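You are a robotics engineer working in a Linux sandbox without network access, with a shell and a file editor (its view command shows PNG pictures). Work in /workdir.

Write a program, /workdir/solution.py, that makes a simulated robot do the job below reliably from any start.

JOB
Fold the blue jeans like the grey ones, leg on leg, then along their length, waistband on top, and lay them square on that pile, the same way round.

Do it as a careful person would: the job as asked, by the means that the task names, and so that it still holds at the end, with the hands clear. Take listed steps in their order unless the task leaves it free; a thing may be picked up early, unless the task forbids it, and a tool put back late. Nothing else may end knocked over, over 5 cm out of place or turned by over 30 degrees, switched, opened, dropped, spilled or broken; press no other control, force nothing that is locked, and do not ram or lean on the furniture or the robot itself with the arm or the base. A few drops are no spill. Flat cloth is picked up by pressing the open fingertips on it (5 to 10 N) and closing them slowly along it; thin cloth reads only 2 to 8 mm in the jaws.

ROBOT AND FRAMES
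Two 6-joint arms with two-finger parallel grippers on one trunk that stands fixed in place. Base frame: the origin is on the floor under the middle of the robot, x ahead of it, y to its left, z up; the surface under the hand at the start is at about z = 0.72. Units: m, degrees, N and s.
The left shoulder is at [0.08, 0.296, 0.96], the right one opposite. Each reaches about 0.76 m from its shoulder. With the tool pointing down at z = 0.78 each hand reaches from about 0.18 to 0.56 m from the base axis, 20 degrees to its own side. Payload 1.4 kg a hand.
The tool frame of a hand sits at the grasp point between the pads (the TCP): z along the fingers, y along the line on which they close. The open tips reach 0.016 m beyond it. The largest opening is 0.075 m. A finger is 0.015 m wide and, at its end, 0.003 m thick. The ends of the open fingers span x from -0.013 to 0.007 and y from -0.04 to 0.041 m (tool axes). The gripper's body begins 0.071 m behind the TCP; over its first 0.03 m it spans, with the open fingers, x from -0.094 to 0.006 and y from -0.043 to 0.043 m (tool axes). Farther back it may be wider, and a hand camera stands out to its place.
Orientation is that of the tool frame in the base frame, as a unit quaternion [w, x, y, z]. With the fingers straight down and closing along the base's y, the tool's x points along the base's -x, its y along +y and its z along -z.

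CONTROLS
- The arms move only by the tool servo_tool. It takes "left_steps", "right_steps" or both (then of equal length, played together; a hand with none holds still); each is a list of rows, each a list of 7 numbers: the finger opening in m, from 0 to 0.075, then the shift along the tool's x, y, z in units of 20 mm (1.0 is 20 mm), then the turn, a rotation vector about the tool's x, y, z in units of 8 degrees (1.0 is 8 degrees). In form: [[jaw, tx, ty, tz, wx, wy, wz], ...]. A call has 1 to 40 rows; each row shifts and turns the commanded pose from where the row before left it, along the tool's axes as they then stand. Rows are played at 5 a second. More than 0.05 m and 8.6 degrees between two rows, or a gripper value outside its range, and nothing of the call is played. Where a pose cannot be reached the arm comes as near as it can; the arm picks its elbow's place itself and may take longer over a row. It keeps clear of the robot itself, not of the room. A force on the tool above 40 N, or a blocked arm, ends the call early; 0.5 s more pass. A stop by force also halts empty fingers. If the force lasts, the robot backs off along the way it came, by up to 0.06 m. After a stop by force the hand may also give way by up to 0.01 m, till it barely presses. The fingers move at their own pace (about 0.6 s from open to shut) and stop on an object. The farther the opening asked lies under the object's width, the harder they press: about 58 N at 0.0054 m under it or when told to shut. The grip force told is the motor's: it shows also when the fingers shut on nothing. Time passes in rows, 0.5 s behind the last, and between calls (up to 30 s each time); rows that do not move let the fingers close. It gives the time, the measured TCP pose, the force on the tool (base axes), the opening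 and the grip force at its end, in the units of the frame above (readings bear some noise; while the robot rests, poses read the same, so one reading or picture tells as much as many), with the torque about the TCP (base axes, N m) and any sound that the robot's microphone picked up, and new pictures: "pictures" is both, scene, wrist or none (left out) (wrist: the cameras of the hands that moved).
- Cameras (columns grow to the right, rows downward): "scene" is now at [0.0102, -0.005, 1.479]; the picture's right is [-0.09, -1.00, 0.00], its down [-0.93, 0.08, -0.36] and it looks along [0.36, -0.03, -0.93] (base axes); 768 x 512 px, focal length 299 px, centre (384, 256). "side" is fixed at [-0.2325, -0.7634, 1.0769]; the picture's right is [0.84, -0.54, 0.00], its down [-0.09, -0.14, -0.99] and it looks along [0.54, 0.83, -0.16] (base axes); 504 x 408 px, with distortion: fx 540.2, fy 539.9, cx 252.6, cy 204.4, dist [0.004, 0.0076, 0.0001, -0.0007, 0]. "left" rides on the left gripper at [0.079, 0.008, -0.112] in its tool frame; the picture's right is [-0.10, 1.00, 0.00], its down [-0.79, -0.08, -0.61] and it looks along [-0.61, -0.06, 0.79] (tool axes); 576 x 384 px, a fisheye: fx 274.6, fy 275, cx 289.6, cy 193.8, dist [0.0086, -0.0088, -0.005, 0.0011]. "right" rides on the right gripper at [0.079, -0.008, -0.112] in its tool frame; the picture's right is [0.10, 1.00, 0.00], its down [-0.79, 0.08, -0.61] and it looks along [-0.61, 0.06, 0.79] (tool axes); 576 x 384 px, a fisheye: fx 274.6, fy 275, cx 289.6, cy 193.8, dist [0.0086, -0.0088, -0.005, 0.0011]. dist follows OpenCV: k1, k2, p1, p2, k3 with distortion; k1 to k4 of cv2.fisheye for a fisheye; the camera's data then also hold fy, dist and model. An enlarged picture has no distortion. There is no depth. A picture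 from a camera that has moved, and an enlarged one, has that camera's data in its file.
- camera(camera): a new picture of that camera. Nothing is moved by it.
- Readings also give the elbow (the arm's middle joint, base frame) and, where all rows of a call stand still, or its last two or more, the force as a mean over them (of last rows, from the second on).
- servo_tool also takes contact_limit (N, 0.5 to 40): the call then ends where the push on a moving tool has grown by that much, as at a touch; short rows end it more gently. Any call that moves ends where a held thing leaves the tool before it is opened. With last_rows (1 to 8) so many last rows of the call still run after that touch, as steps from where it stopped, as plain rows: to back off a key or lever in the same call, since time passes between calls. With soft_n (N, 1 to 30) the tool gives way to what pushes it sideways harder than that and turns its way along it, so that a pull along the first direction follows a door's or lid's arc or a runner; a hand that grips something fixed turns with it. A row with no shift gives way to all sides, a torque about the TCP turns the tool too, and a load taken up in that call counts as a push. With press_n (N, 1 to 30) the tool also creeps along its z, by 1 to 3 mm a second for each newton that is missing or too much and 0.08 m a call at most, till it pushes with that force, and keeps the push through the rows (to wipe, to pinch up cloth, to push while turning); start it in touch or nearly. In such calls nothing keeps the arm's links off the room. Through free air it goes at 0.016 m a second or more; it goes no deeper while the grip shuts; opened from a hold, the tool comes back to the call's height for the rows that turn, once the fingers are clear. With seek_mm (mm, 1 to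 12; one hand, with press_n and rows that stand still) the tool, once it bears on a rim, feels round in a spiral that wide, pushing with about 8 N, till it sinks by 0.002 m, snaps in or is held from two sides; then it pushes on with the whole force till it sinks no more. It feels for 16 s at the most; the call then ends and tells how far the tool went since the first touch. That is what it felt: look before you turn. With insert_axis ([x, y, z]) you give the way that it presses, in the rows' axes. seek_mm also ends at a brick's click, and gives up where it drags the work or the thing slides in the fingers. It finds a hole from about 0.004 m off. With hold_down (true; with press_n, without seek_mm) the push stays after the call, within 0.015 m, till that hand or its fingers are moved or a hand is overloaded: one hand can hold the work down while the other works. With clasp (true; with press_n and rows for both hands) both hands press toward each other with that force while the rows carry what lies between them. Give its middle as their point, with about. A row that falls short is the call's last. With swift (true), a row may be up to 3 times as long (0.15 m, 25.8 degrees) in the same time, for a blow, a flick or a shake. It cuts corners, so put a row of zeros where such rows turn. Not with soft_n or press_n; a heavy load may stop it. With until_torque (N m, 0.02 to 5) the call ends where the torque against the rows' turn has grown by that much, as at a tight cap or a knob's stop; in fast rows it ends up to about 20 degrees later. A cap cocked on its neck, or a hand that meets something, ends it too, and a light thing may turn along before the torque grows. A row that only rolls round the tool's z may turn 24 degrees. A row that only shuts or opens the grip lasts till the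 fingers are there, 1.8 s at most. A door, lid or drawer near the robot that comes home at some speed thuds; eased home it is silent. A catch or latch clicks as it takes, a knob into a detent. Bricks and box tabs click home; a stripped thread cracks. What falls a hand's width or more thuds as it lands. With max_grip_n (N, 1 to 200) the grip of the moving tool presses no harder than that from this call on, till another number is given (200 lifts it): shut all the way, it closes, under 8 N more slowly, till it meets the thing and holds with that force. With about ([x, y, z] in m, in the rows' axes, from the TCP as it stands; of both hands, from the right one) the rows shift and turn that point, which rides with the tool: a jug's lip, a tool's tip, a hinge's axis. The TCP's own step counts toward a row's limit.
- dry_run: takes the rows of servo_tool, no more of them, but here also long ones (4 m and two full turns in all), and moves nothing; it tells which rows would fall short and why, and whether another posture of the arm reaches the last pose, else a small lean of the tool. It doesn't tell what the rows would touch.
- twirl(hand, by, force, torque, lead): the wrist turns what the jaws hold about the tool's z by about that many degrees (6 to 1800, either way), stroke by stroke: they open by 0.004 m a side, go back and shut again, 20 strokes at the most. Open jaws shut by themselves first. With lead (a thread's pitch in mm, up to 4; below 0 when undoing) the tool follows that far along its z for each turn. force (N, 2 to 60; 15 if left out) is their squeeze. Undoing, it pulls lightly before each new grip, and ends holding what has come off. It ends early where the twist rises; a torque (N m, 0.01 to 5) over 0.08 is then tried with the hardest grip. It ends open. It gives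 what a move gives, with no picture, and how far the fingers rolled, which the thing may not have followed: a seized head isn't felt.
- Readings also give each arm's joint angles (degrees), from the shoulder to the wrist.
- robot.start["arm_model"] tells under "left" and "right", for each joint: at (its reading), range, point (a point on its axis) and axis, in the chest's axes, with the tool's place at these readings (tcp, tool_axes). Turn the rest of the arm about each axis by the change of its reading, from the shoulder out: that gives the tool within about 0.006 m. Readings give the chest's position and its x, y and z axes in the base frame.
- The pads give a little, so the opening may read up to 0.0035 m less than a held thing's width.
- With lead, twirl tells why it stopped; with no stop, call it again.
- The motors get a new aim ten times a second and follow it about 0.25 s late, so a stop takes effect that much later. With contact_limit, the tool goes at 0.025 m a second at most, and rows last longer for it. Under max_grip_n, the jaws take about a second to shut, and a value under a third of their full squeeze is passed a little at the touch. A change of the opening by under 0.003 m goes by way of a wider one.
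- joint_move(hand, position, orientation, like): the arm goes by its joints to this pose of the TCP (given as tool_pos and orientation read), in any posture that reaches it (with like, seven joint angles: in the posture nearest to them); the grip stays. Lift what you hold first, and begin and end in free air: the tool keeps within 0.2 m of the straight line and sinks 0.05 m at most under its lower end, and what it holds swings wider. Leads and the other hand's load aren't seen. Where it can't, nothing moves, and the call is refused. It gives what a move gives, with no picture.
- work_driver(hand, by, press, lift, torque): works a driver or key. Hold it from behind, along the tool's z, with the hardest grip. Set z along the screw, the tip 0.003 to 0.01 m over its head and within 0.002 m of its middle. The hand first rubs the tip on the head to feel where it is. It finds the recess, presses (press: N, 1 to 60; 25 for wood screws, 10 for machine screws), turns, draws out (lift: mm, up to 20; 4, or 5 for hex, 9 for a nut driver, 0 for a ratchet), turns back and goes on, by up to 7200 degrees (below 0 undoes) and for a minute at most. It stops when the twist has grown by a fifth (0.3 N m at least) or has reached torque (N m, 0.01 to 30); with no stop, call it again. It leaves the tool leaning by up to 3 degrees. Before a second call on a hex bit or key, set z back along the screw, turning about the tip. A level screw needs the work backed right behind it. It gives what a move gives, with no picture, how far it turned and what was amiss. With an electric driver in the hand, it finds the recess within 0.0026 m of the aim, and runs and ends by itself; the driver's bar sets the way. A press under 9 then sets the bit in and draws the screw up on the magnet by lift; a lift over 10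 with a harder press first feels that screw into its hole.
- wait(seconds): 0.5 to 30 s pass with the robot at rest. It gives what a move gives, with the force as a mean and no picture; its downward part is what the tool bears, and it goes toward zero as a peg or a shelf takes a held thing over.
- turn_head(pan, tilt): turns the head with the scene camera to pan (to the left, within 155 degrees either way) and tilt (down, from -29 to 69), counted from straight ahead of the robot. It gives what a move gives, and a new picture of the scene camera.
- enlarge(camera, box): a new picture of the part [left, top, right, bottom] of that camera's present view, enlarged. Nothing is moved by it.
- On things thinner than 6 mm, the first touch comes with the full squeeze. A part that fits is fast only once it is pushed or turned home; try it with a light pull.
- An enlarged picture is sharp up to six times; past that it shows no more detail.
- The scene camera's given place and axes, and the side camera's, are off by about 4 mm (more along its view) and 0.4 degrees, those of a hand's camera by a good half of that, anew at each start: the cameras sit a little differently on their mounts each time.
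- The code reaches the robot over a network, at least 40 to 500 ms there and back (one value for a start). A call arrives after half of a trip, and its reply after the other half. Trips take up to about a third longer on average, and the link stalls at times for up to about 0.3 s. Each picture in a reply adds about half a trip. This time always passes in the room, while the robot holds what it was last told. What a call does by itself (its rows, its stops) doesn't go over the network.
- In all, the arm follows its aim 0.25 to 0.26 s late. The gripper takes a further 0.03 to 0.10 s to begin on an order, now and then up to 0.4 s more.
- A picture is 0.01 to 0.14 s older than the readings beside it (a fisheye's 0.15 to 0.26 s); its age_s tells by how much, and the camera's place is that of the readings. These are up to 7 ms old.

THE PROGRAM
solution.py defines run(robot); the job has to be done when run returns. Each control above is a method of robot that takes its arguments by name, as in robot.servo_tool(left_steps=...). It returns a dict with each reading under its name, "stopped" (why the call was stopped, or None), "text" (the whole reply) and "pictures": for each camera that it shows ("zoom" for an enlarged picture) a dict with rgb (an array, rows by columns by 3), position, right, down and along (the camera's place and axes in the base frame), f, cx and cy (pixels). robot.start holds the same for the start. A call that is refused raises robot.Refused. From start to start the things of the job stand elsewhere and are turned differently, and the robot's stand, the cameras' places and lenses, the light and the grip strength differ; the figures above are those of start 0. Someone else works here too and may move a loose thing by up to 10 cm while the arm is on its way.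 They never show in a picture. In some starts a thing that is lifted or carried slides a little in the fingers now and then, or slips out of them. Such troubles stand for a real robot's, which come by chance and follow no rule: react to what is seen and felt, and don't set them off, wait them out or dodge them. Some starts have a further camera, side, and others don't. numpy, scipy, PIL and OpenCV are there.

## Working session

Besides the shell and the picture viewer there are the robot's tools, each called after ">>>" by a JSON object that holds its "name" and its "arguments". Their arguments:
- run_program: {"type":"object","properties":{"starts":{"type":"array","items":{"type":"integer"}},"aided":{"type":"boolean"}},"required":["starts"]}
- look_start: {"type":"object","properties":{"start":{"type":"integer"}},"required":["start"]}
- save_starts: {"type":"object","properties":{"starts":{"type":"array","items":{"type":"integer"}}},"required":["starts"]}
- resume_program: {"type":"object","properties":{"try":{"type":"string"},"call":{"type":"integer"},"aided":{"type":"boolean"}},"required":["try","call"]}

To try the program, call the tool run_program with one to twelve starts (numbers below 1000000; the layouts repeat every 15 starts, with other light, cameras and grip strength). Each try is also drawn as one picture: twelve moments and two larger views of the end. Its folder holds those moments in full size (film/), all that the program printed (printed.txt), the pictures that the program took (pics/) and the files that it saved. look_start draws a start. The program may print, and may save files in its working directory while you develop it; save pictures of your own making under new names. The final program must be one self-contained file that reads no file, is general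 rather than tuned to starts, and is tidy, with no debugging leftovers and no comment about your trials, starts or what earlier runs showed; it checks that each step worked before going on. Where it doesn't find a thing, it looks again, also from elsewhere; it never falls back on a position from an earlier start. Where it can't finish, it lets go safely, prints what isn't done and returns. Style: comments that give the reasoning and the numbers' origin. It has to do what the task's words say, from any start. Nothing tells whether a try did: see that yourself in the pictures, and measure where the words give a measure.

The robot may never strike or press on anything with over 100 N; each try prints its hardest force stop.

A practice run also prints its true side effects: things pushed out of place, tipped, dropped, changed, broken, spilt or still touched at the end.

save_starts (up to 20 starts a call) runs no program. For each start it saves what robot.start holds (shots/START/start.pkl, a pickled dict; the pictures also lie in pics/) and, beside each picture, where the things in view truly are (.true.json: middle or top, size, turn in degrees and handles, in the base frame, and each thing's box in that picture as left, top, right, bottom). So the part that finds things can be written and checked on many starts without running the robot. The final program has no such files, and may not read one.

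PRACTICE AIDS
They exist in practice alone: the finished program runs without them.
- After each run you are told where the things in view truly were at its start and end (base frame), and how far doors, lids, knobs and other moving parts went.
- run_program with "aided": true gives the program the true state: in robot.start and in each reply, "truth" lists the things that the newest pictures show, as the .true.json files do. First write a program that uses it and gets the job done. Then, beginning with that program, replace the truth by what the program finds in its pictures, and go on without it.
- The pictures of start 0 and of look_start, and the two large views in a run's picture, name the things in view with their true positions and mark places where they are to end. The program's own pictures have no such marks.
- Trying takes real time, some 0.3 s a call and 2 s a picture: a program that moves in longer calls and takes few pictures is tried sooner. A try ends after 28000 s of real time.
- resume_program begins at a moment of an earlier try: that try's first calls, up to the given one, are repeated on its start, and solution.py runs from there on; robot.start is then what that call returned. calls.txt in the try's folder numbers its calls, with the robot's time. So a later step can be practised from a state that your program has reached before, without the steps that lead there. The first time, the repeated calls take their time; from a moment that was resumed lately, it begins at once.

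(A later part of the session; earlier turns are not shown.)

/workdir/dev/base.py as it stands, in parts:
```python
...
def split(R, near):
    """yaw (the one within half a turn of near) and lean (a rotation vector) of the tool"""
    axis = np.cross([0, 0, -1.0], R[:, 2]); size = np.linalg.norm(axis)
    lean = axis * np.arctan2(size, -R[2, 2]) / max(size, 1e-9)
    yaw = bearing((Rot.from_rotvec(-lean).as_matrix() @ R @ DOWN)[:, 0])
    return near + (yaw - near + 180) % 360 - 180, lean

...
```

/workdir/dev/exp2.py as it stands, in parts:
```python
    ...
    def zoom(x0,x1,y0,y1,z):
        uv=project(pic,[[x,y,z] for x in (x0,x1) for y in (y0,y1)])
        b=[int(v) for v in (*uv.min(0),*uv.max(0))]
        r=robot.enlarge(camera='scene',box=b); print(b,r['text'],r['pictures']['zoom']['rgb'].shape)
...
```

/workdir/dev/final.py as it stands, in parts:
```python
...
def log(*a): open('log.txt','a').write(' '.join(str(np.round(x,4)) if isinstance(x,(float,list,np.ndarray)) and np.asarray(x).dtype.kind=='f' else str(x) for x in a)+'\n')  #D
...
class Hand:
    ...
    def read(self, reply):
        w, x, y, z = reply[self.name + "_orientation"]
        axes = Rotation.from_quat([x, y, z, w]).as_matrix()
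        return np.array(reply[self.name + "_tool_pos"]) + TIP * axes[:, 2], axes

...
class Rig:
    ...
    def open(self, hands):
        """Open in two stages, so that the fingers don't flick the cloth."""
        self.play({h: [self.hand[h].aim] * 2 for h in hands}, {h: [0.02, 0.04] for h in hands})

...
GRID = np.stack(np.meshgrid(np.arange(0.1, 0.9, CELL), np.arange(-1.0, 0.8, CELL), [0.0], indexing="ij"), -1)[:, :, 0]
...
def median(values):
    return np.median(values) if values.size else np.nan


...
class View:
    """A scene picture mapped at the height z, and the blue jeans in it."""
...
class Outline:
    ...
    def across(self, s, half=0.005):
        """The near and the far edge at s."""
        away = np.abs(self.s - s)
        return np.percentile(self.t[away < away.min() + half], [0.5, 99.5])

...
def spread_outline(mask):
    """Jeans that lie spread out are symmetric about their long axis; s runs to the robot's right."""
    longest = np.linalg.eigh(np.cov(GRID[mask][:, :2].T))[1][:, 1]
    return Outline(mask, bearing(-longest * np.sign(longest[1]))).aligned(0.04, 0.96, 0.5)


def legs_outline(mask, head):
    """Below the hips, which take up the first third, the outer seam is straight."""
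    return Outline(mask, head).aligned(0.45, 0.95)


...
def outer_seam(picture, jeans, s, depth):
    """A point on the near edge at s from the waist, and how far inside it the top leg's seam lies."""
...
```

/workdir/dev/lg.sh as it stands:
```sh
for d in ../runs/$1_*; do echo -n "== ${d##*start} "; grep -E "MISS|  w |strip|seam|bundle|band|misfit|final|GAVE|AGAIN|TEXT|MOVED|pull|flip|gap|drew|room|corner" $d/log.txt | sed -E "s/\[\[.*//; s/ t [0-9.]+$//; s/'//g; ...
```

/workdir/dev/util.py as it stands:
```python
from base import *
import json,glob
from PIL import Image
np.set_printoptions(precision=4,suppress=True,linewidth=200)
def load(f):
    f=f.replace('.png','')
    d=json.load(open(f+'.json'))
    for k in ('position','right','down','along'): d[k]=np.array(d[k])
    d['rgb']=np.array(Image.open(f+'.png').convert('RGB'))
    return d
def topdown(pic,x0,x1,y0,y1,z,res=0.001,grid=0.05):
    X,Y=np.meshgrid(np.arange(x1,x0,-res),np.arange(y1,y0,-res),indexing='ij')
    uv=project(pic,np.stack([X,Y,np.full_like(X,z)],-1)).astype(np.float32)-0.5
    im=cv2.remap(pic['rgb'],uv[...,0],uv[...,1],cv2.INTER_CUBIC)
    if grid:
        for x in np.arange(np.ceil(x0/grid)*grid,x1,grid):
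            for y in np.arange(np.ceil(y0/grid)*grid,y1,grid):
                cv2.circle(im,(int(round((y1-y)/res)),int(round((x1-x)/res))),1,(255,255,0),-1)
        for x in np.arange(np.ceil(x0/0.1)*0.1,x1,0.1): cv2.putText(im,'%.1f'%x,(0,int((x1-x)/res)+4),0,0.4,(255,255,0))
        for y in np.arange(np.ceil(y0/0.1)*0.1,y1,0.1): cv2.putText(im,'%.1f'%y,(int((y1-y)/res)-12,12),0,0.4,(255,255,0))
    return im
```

View /workdir/pics/m.png

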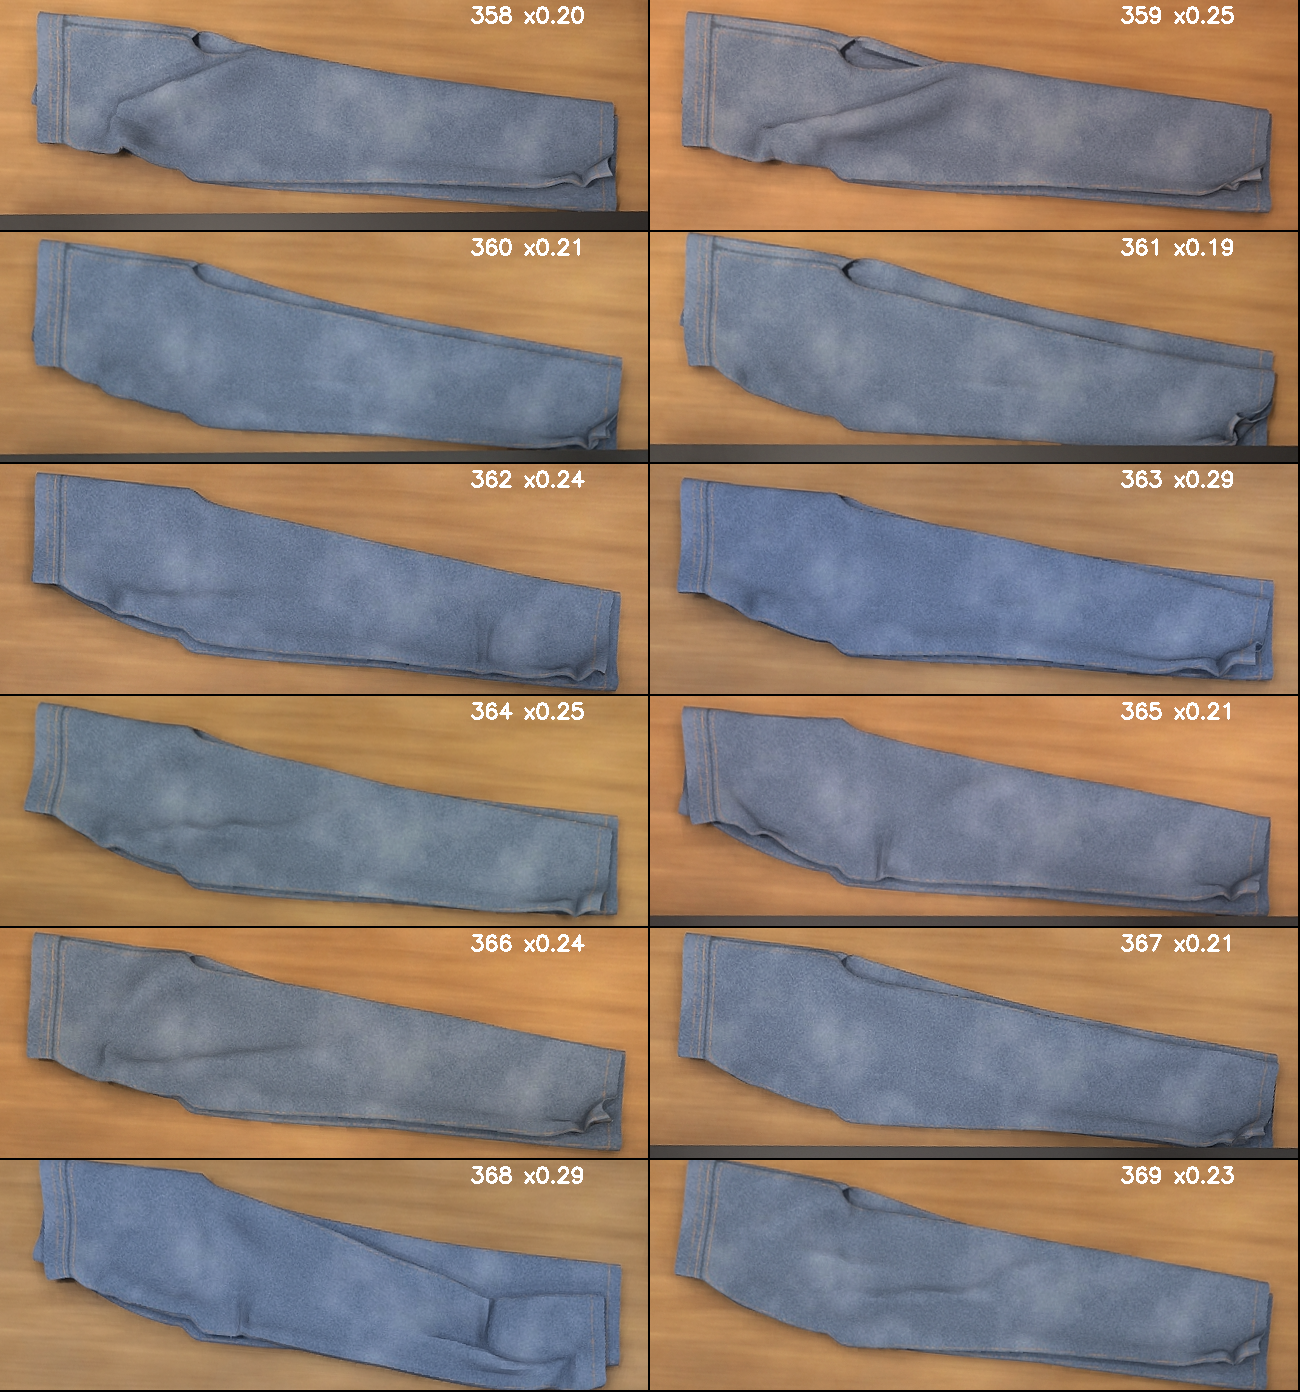

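View /workdir/pics/m1.png

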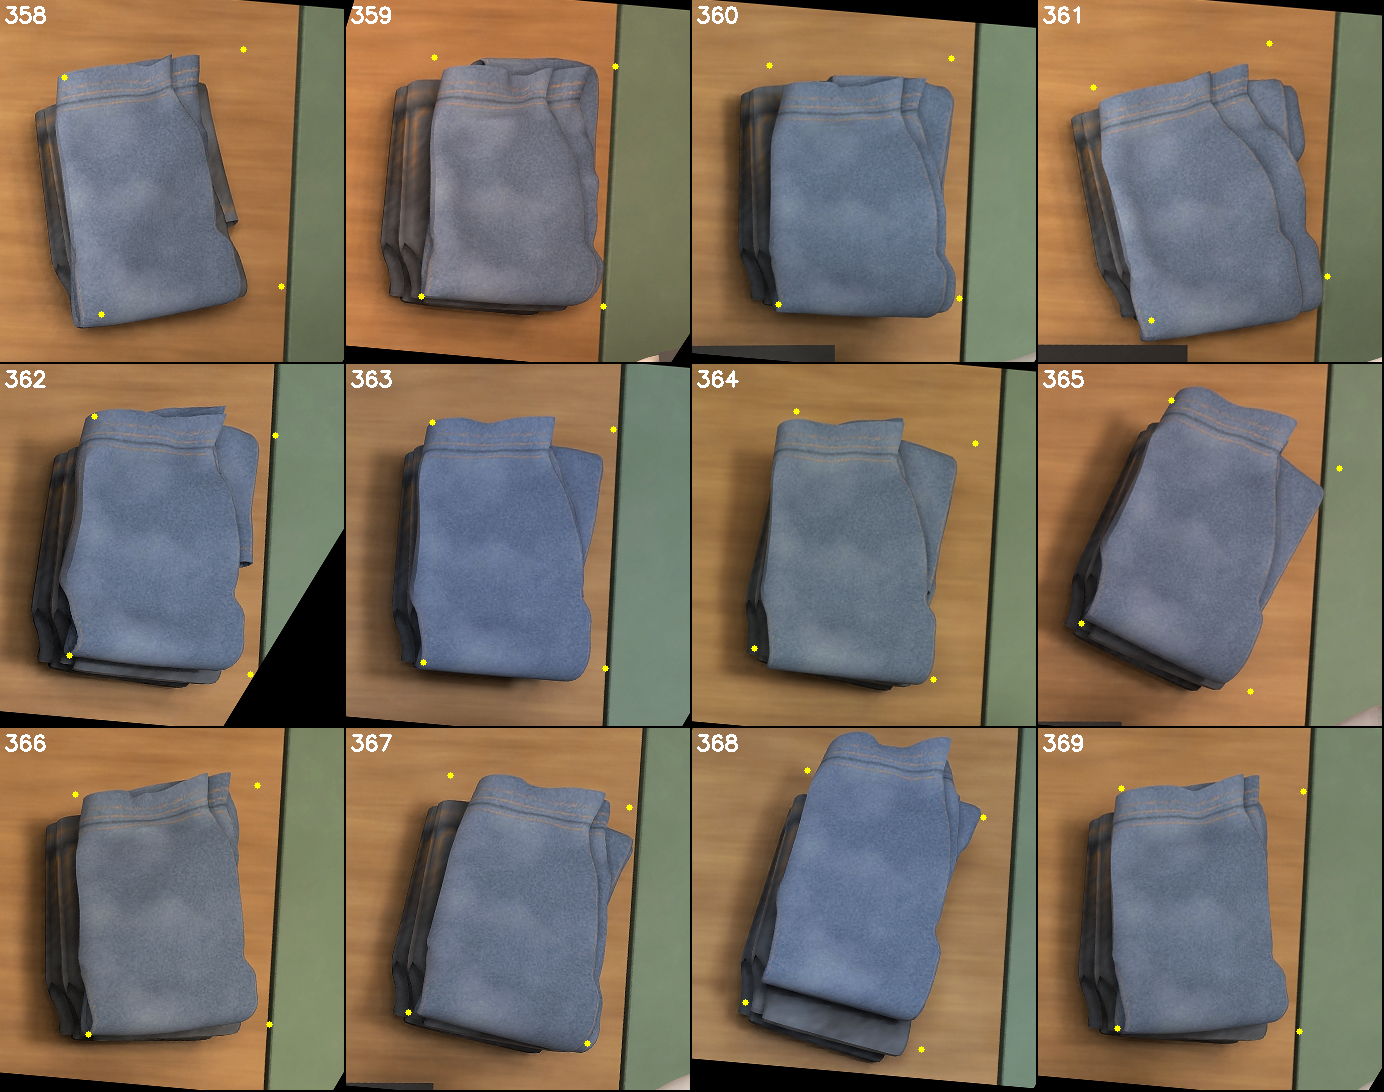

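```bash
cd /workdir/dev; cat > seqz.py <<'E'
# seqz.py try... : every zoom of step 1
from util import *
import sys,re,final as F
ims=[]; res=0.0012
for t in sys.argv[1:]:
  for f in sorted(glob.glob(f'/workdir/runs/{t}/pics/*zoom.png')):
    p=load(f); q=F.GRID[F.View(p).blue]
    if np.ptp(q[:,1])<0.5: continue
    c=np.percentile(q,[0.5,99.5],axis=0).mean(0)
    a=topdown(p,c[0]-0.15,c[0]+0.15,c[1]-0.39,c[1]+0.39,0.73,res,grid=0)[:246,:648]
    a=np.clip(a*(125/np.median(a[a>0])),0,255).astype(np.uint8)
    cv2.putText(a,t[-3:]+' '+f[-12:-9],(470,22),0,0.7,(255,255,255),2); ims.append(np.pad(a,((0,2),(0,2),(0,0))))
while len(ims)%2: ims.append(ims[0]*0)
Image.fromarray(np.vstack([np.hstack(ims[i:i+2]) for i in range(0,len(ims),2)])).save('/workdir/pics/m.png')
E
python3 seqz.py 052_start368; sed -n '/^bundle/,$p' ../runs/052_start361/log.txt | cut -c1-150; python3 - <<'E'
import glob,re,numpy as np
T={0:(.358,-.507,-88),1:(.349,-.503,-76),2:(.398,-.686,-96),3:(.408,-.523,-92),4:(.423,-.393,-100),5:(.375,-.574,-112),6:(.413,-.549,-87),7:(.364,-.58,-100),8:(.506,-.446,-105),9:(.381,-.554,-91),10:(.405,-.505,-108),11:(.466,-.465,-111),12:(.393,-.493,-94),13:(.382,-.49,-81),14:(.394,-.619,-93)}
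B={334:(.419,-.391),335:(.374,-.573),336:(.425,-.531),337:(.368,-.572),338:(.507,-.457),339:(.386,-.542),340:(.418,-.509),341:(.488,-.469),342:(.392,-.481),343:(.397,-.487),344:(.403,-.616),346:(.356,-.501),358:(.382,-.461),359:(.4,-.622),360:(.349,-.519),361:(.342,-.514),362:(.418,-.679),363:(.403,-.517),364:(.422,-.393),365:(.378,-.573),366:(.419,-.541),367:(.36,-.586),368:(.54,-.456),369:(.388,-.543)}
num=lambda l:[float(x) for x in re.findall(r'-?\d+\.\d*',l)]
R=[]
for k,b in B.items():
    L=open(glob.glob(f'../runs/0[45][62]_start{k}/log.txt')[0]).read().split('\n')
    p=num([l for l in L if l.startswith('pile')][-1]); m=[num(l) for l in L if 'misfit' in l]; f=num([l for l in L if l.startswith('final')][0]); t=T[k%15]
    fl=int(re.findall(r'flip (\d+)','\n'.join(L))[0])
    r=[k%15,k,fl,1000*(p[0]-t[0]),1000*(p[1]-t[1]),p[3]-t[2]-90,len(m),1000*m[0][0],1000*m[0][1],m[0][3],1000*(f[0]-m[-1][0]),1000*(f[1]-m[-1][1]),1000*f[0],1000*f[1],f[3],1000*(b[0]-t[0]),1000*(b[1]-t[1])]; R.append(r)
print('lay start flip | pile err x y h | n first x y h | release x y | final x y h | true x y')
for r in sorted(R,key=lambda r:(r[2],r[0])): print('%2d %d %3d | %3.0f %3.0f %3.0f | %d %3.0f %3.0f %3.0f | %3.0f %3.0f | %3.0f %3.0f %3.0f | %3.0f %3.0f'%tuple(r))
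print(np.mean(R,0).round(1))
E
```

```text
bundle 0.2759 0.0553 0.2213 -93.4453
  band [0.1375 0.1584 0.0823]
pile [ 0.3415 -0.4998  0.    ] 12.9946 0.2738 [-0.2612 -0.0836]
  settle r [-0.0145] F [-1.7 -2.  12.4] trim 0.0
     high -0.0033
  settle r [-0.001] F [-1.1 -0.6 14.3] trim 0.0
     high -0.0033
  w ['right'] [0.0119] t 171.3
  MISS ['right']
  settle r [-0.033] F [-2.1  0.9 16.2] trim 0.0
     high -0.0033
  settle r [-0.004] F [-1.3 -0.8 13.5] trim 0.0
     high -0.0032
   TEXT ['stopped in row 3 (right hand): the force on the tool passed its limit at 40 N (the readings are from after the stop); the commanded pose is 
  w ['right'] [0.0112] t 183.3
  MISS ['right']
  settle r [-0.012] F [-0.8 -0.7 12.4] trim 0.0
     high -0.0033
  settle r [-0.0005] F [ 0.2 -0.2 12.8] trim 0.0
     high -0.0030
  w ['right'] [0.0121] t 197.3
  near far 0.209 0.4083 flip 180 hang 0.2093 aside 0.004
  bared 0.0
  behind 0.45
  misfit [-0.0062  0.0267  0.    ] 4.5546 t 218.1
  behind 0.48
  misfit [-0.0025 -0.0012  0.    ] -1.6237 t 230.5
  behind -1.20
final [-0.01   -0.0001  0.    ] -0.7835
  band [0.1251 0.1333 0.1683]
lay start flip | pile err x y h | n first x y h | release x y | final x y h | true x y
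 3 363   0 |   8   5   0 | 1 -11   7  -3 |   6   1 |  -5   8  -0 |  -5   6
 4 334   0 |   5   2  -0 | 1 -12   2  -1 |   1   1 | -11   2  -2 |  -4   2
 4 364   0 |   5   3   0 | 1  -6   4   6 |   1  -1 |  -4   3   5 |  -1   0
 5 335   0 |  10   7  -2 | 1 -13   4  -0 |   3  -1 | -10   3  -1 |  -1   1
 5 365   0 |  12   1  -2 | 2  12  -7   9 |  -5   1 |   1   2   2 |   3   1
 7 337   0 |   8   9  -0 | 1  -6   7  -4 |   8   0 |   2   7  -3 |   4   8
 7 367   0 |   5  -9  -2 | 1   3   4   5 |  -3  -2 |   0   2   3 |  -4  -6
 8 338   0 |  15   2   1 | 1 -16  -7   5 |   8  -0 |  -9  -7   4 |   1 -11
 8 368   0 |  12  -3  -2 | 2 -58  10   8 |  15  -3 |  18  -4   4 |  34 -10
10 340   0 |   1   8  -0 | 2 -22  19  -1 |   1  -0 |   3   1  -2 |  13  -4
11 341   0 |   2   2  -3 | 2 -28  12   1 |  -0   0 |  11  -2   1 |  22  -4
12 342   0 |   4  11  -1 | 1 -11   6  -6 |   2   2 |  -9   8  -6 |  -1  12
 0 360 180 |   4   8  -2 | 2  10   6   9 |  -3   2 |  -5   2   2 |  -9 -12
 1 346 180 |   4   2   1 | 1   0  -2   1 |   9   4 |  10   2   2 |   7   2
 1 361 180 |  -7   3  -1 | 2  -6  27   5 |  -8   1 | -10  -0  -1 |  -7 -11
 2 362 180 |   1   3  -0 | 1  -0   3  -0 |   9   1 |   9   5  -0 |  20   7
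 6 336 180 |  11  15   0 | 1   2  -7  -5 |  -0   4 |   2  -3  -6 |  12  18
 6 366 180 |   5   5  -1 | 1  -0  -1  -0 |   2   5 |   2   4   1 |   6   8
 9 339 180 |   4   8  -1 | 1  -3   2  -4 |   0   1 |  -3   2  -3 |   5  12
 9 369 180 |   1   9   1 | 1   6   4   2 |  -2   2 |   4   6   1 |   7  11
13 343 180 |   2   4   1 | 1  18   5   3 |  -1  -0 |  16   5   2 |  15   3
13 358 180 |  -4  12   2 | 1  -6  14  -7 |  -0   1 |  -6  15  -7 |   0  29
14 344 180 |  11  16   0 | 1  -1  -2   0 |   9   5 |   8   2   3 |   9   3
14 359 180 |   8   8  -1 | 1  -2  -8  -1 |  -1   0 |  -3  -8  -1 |   6  -3
[ 7.200e+00  3.515e+02  9.000e+01  5.100e+00  5.400e+00 -5.000e-01
  1.200e+00 -6.200e+00  4.300e+00  8.000e-01  2.100e+00  1.000e+00
  4.000e-01  2.300e+00 -2.000e-01  5.500e+00  2.600e+00]
```

View /workdir/pics/m.png

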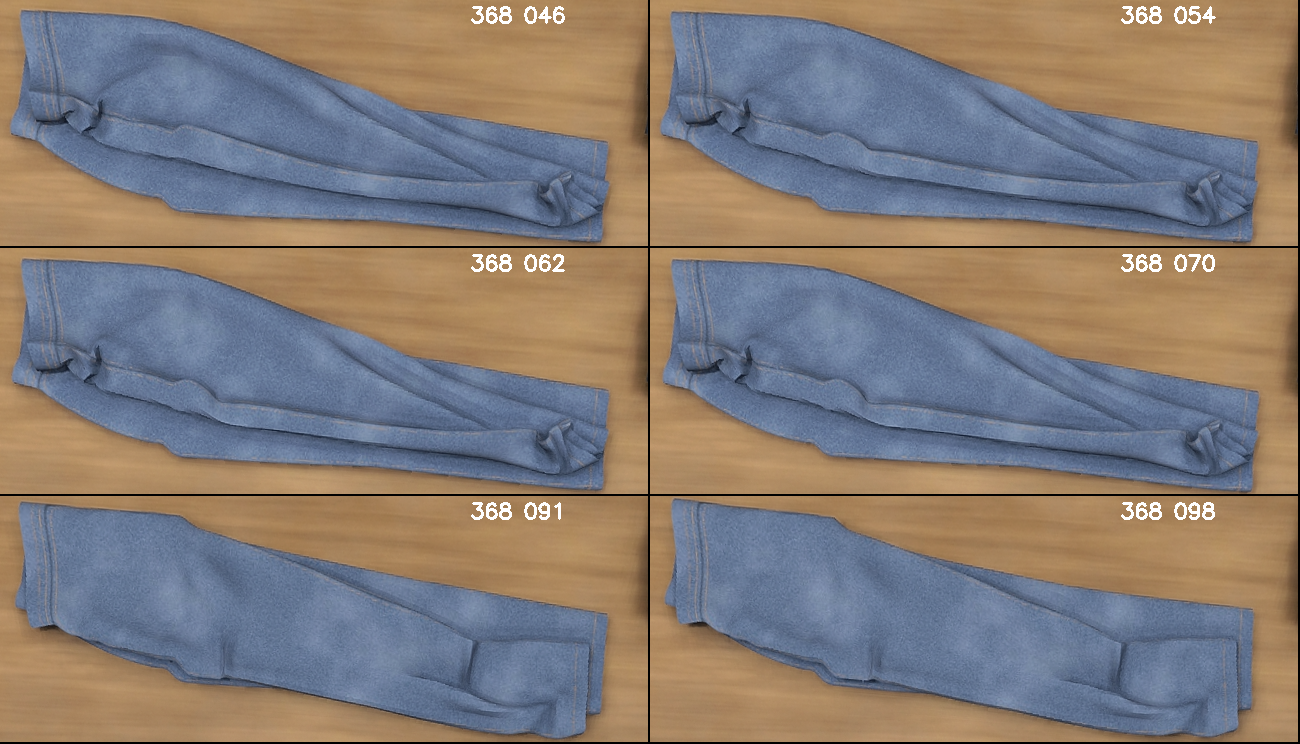

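```bash
cd /workdir/dev; cat > tcalf.py <<'E'
from util import *
import sys,re,final as F
F.log=lambda *a:None
for d in sorted(sum([glob.glob(f'/workdir/runs/{r}_*') for r in sys.argv[1:]],[])):
    fs=sorted(glob.glob(d+'/pics/*.png')); sp=F.spread_outline(F.View(load(d+'/pics/004_scene.png')).blue)
    leg=lambda s:(np.abs(sp.s-sp.start-s)<0.02).sum()*F.CELL**2/0.08
    out=[]
    for i,f in enumerate(fs):
        if not f.endswith('zoom.png'): continue
        j=F.legs_outline(F.View(load(fs[i-1])).blue,sp.head)
        if j.length<0.5: continue
        z=load(f)
        out.append('T%3.0f/%3.0f C%3.0f/%3.0f'%tuple(1000*v for s,dp in ((0.27,0.14),(0.54,0.11)) for v in (F.outer_seam(z,j,s,dp)[1],np.ptp(j.across(j.start+s))-leg(s))))
    print(d[-3:],'%.3f %.3f'%(leg(0.27),leg(0.54)),' | '.join(out))
E
python3 tcalf.py 047 052
cat > tlayp.py <<'E'
from util import *
import sys,re
T={8:(.506,-.446,-105),13:(.382,-.49,-81),1:(.349,-.503,-76)}
ims=[];res=0.0014
for t in sys.argv[1:]:
    c=T[int(t[-3:])%15]
    for f in sorted(glob.glob(f'/workdir/runs/{t}/pics/*scene.png'))[-4:]:
        a=topdown(load(f),c[0]-0.24,c[0]+0.2,c[1]-0.2,c[1]+0.2,0.788,res,grid=0)[:310,:284].copy(); h=np.radians(c[2]+90)
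        D=np.array([np.cos(h),np.sin(h)]); N=np.array([-D[1],D[0]])
        for u,w in ((1,1),(1,-1),(-1,-1),(-1,1)):
            q=u*0.132*D+w*0.1*N; cv2.circle(a,(int((0.2-q[1])/res),int((0.2-q[0])/res)),2,(255,255,0),-1)
        ims.append(a)
Image.fromarray(np.vstack([np.hstack(ims[i:i+4]) for i in range(0,len(ims),4)])).save('/workdir/pics/m.png')
E
python3 tlayp.py 052_start368 052_start361
```

```text
345 0.171 0.130 T  0/ -2 C 16/  4
347 0.168 0.128 T  0/ -1 C 61/ 11 | T  0/  7 C 26/ 11 | T  0/ 11 C  8/  2
348 0.168 0.129 T 47/ 20 C 35/ 22 | T  9/  2 C  5/  2
349 0.167 0.128 T118/  1 C 46/  3 | T  0/  2 C 13/  2
350 0.169 0.130 T 40/ 10 C 32/ 13 | T 15/  4 C 17/ 11
351 0.170 0.131 T 27/  0 C 24/ 14 | T  0/ -2 C 17/  9
352 0.172 0.131 T 15/  1 C 31/  1 | T  0/ 12 C 19/  4
353 0.171 0.131 T116/ -1 C 62/ -0 | T  0/  3 C  0/  2
354 0.170 0.130 T115/ -0 C 57/  6 | T  0/  9 C 10/  7
355 0.169 0.129 T 18/  9 C 17/ 10
356 0.170 0.131 T 20/  8 C 10/  3
357 0.171 0.131 T  0/ 16 C  0/ 13
358 0.168 0.129 T  8/ -1 C 23/ 10 | T  8/  0 C 23/ 12
359 0.171 0.131 T139/-11 C 18/  6 | T139/ -9 C 17/  4
360 0.169 0.130 T 99/ -1 C 31/ -1 | T  0/  8 C  0/  1 | T  0/  7 C  0/  3
361 0.171 0.131 T 95/ -2 C 36/  1 | T  0/ 25 C  0/ 19 | T  0/ 24 C  0/ 20
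362 0.169 0.130 T 21/  3 C 27/ 15 | T 12/  2 C  9/  4 | T 12/  3 C  9/  5
363 0.171 0.131 T111/ -2 C 37/ -1 | T  7/ -0 C 14/  1 | T  7/ -0 C  5/ -1
364 0.169 0.129 T 12/ -1 C  5/  1 | T 10/  1 C  0/  2
365 0.171 0.131 T 28/ 18 C 21/ 12 | T 12/  4 C 16/ 10 | T 15/  4 C 16/ 10
366 0.172 0.132 T  9/  0 C 15/  6 | T 10/ -0 C 13/  5
367 0.172 0.133 T  0/ 10 C  9/  0 | T  0/ 11 C  6/  1
368 0.173 0.133 T 84/ 30 C 51/ -2 | T 68/ 30 C 49/ -2 | T 62/ 27 C 49/ -1 | T 60/ 26 C 49/ -2 | T  0/ -7 C  0/ 31 | T  9/ -4 C  0/ 31
369 0.170 0.131 T  0/  1 C 20/ 10 | T  0/  1 C 18/ 11
```

View /workdir/pics/m.png

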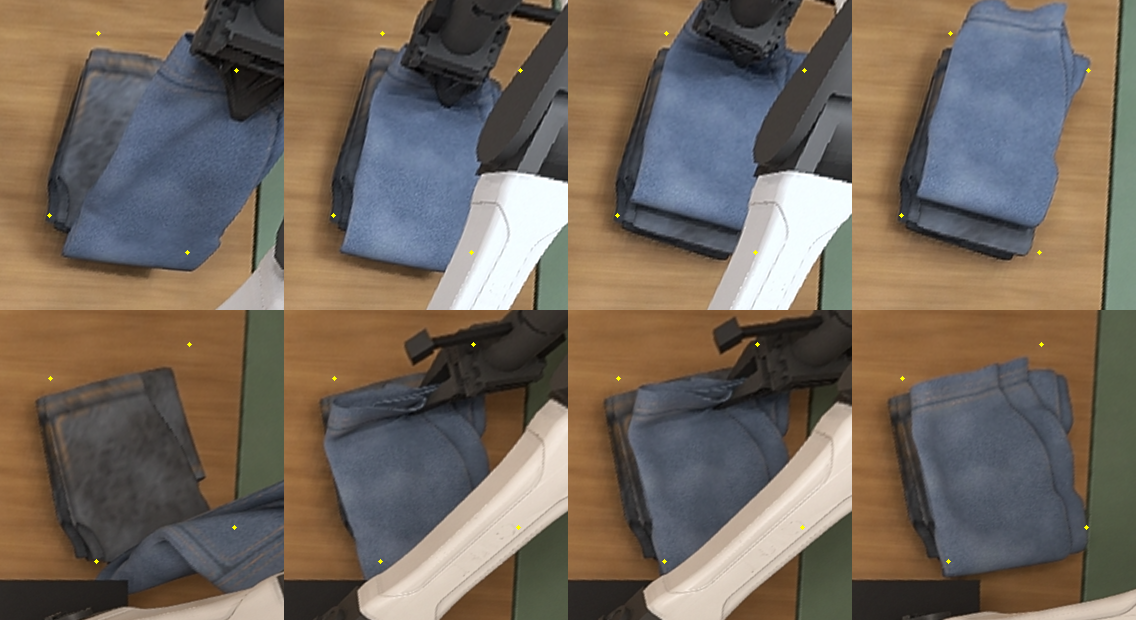

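```bash
cd /workdir/dev; bash lg.sh 043 | grep -E '^== (277|273)' | sed -E 's/.*pull/pull/' | cut -c1-700; for d in ../runs/0{36,37,38,39,40,41,42,43,44}_*; do sed -n '/^bundle/,$p' $d/log.txt 2>/dev/null | grep -E "^  w " | grep -oE '\[0\.[0-9]+' | head -1 | tr -d '['; done | sort | tr '\n' ' '; python3 - <<'E'
import glob,cv2,numpy as np
rows=[]
for k in (361,365,368):
    d=f'../runs/052_start{k}'; n=int(sorted(glob.glob(d+'/pics/*_left.png'))[-1].split('/')[-1][:3])
    fs=[f for f in sorted(glob.glob(d+'/pics/*right.png')) if int(f.split('/')[-1][:3])>n]
    ims=[cv2.resize(cv2.imread(f)[:330,40:540],(300,198)) for f in fs][:6]
    rows.append(np.hstack(ims+[ims[0]*0]*(6-len(ims))))
cv2.imwrite('../pics/m.png',np.vstack(rows))
E
```

```text
pull 0.025 ; gap 0.0200 w 0.0066 sg -0.002;bundle 0.2767 0.0487 0.188 -95.3641; band [0.1098 0.0888 0.1046]; w [R] [0.0104]; MISS [R]; w [R] [0.0112]; MISS [R]; w [R] [0.011]; MISS [R]; w [R] [0.0109]; flip 0; misfit [-0. 0.0205] -0.9405; misfit [-0.0049 0.0011] 1.3051;final [-0.0064 0.0106] 25.1291;GAVE UP they lie 12 mm and 25 degrees off the pile;
pull 0.000 ; gap 0.0455 w 0.0066 sg -0.002; gap 0.0500 w 0.0063 sg -0.001; gap 0.0410 w 0.0063 sg 0.001;bundle 0.3125 0.0501 0.1949 -87.8832; band [0.0762 0.0093 0.0373]; w [R] [0.0051]; MISS [R]; TEXT [stopped in row 8 (R hand): the force on the tool passed its limit at 40 N (the readings are from after the stop); the commanded pose is now the measured one]; w [R] [0.0066]; MISS [R]; w [R] [0.0077]; MISS [R];AGAIN lay_on_pile the cloth is not where it was seen;bundle 0.2948 0.0483 0.1947 -85.5; band [0.0734 0.0676 0.0317]; w [R] [0.0075]; MISS [R]; w [R] [0.0088]; MISS [R]; w [R] [0.0078]; MISS [R]; w [R] [0.0085]; flip 0; misfit [-0.1845 0.1521] -71.5877;final [-0.177 0.1404] -71.5525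;GAVE
0.0051 0.0085 0.0093 0.0104 0.0106 0.011 0.011 0.0123 0.0125 0.0126 0.0126 0.0126 0.0127 0.0127 0.0128 0.0128 0.0128 0.0129 0.0129 0.013 0.0132 0.0132 0.0132 0.0133 0.0134 0.0135 0.0136 0.0137 0.0137 0.0139 0.0139 0.0139 0.014 0.014 0.0141 0.0141 0.0141 0.0145 0.0145 0.0145 0.0145 0.0148 0.0156 0.0159 0.0168 0.0169 0.017 
```

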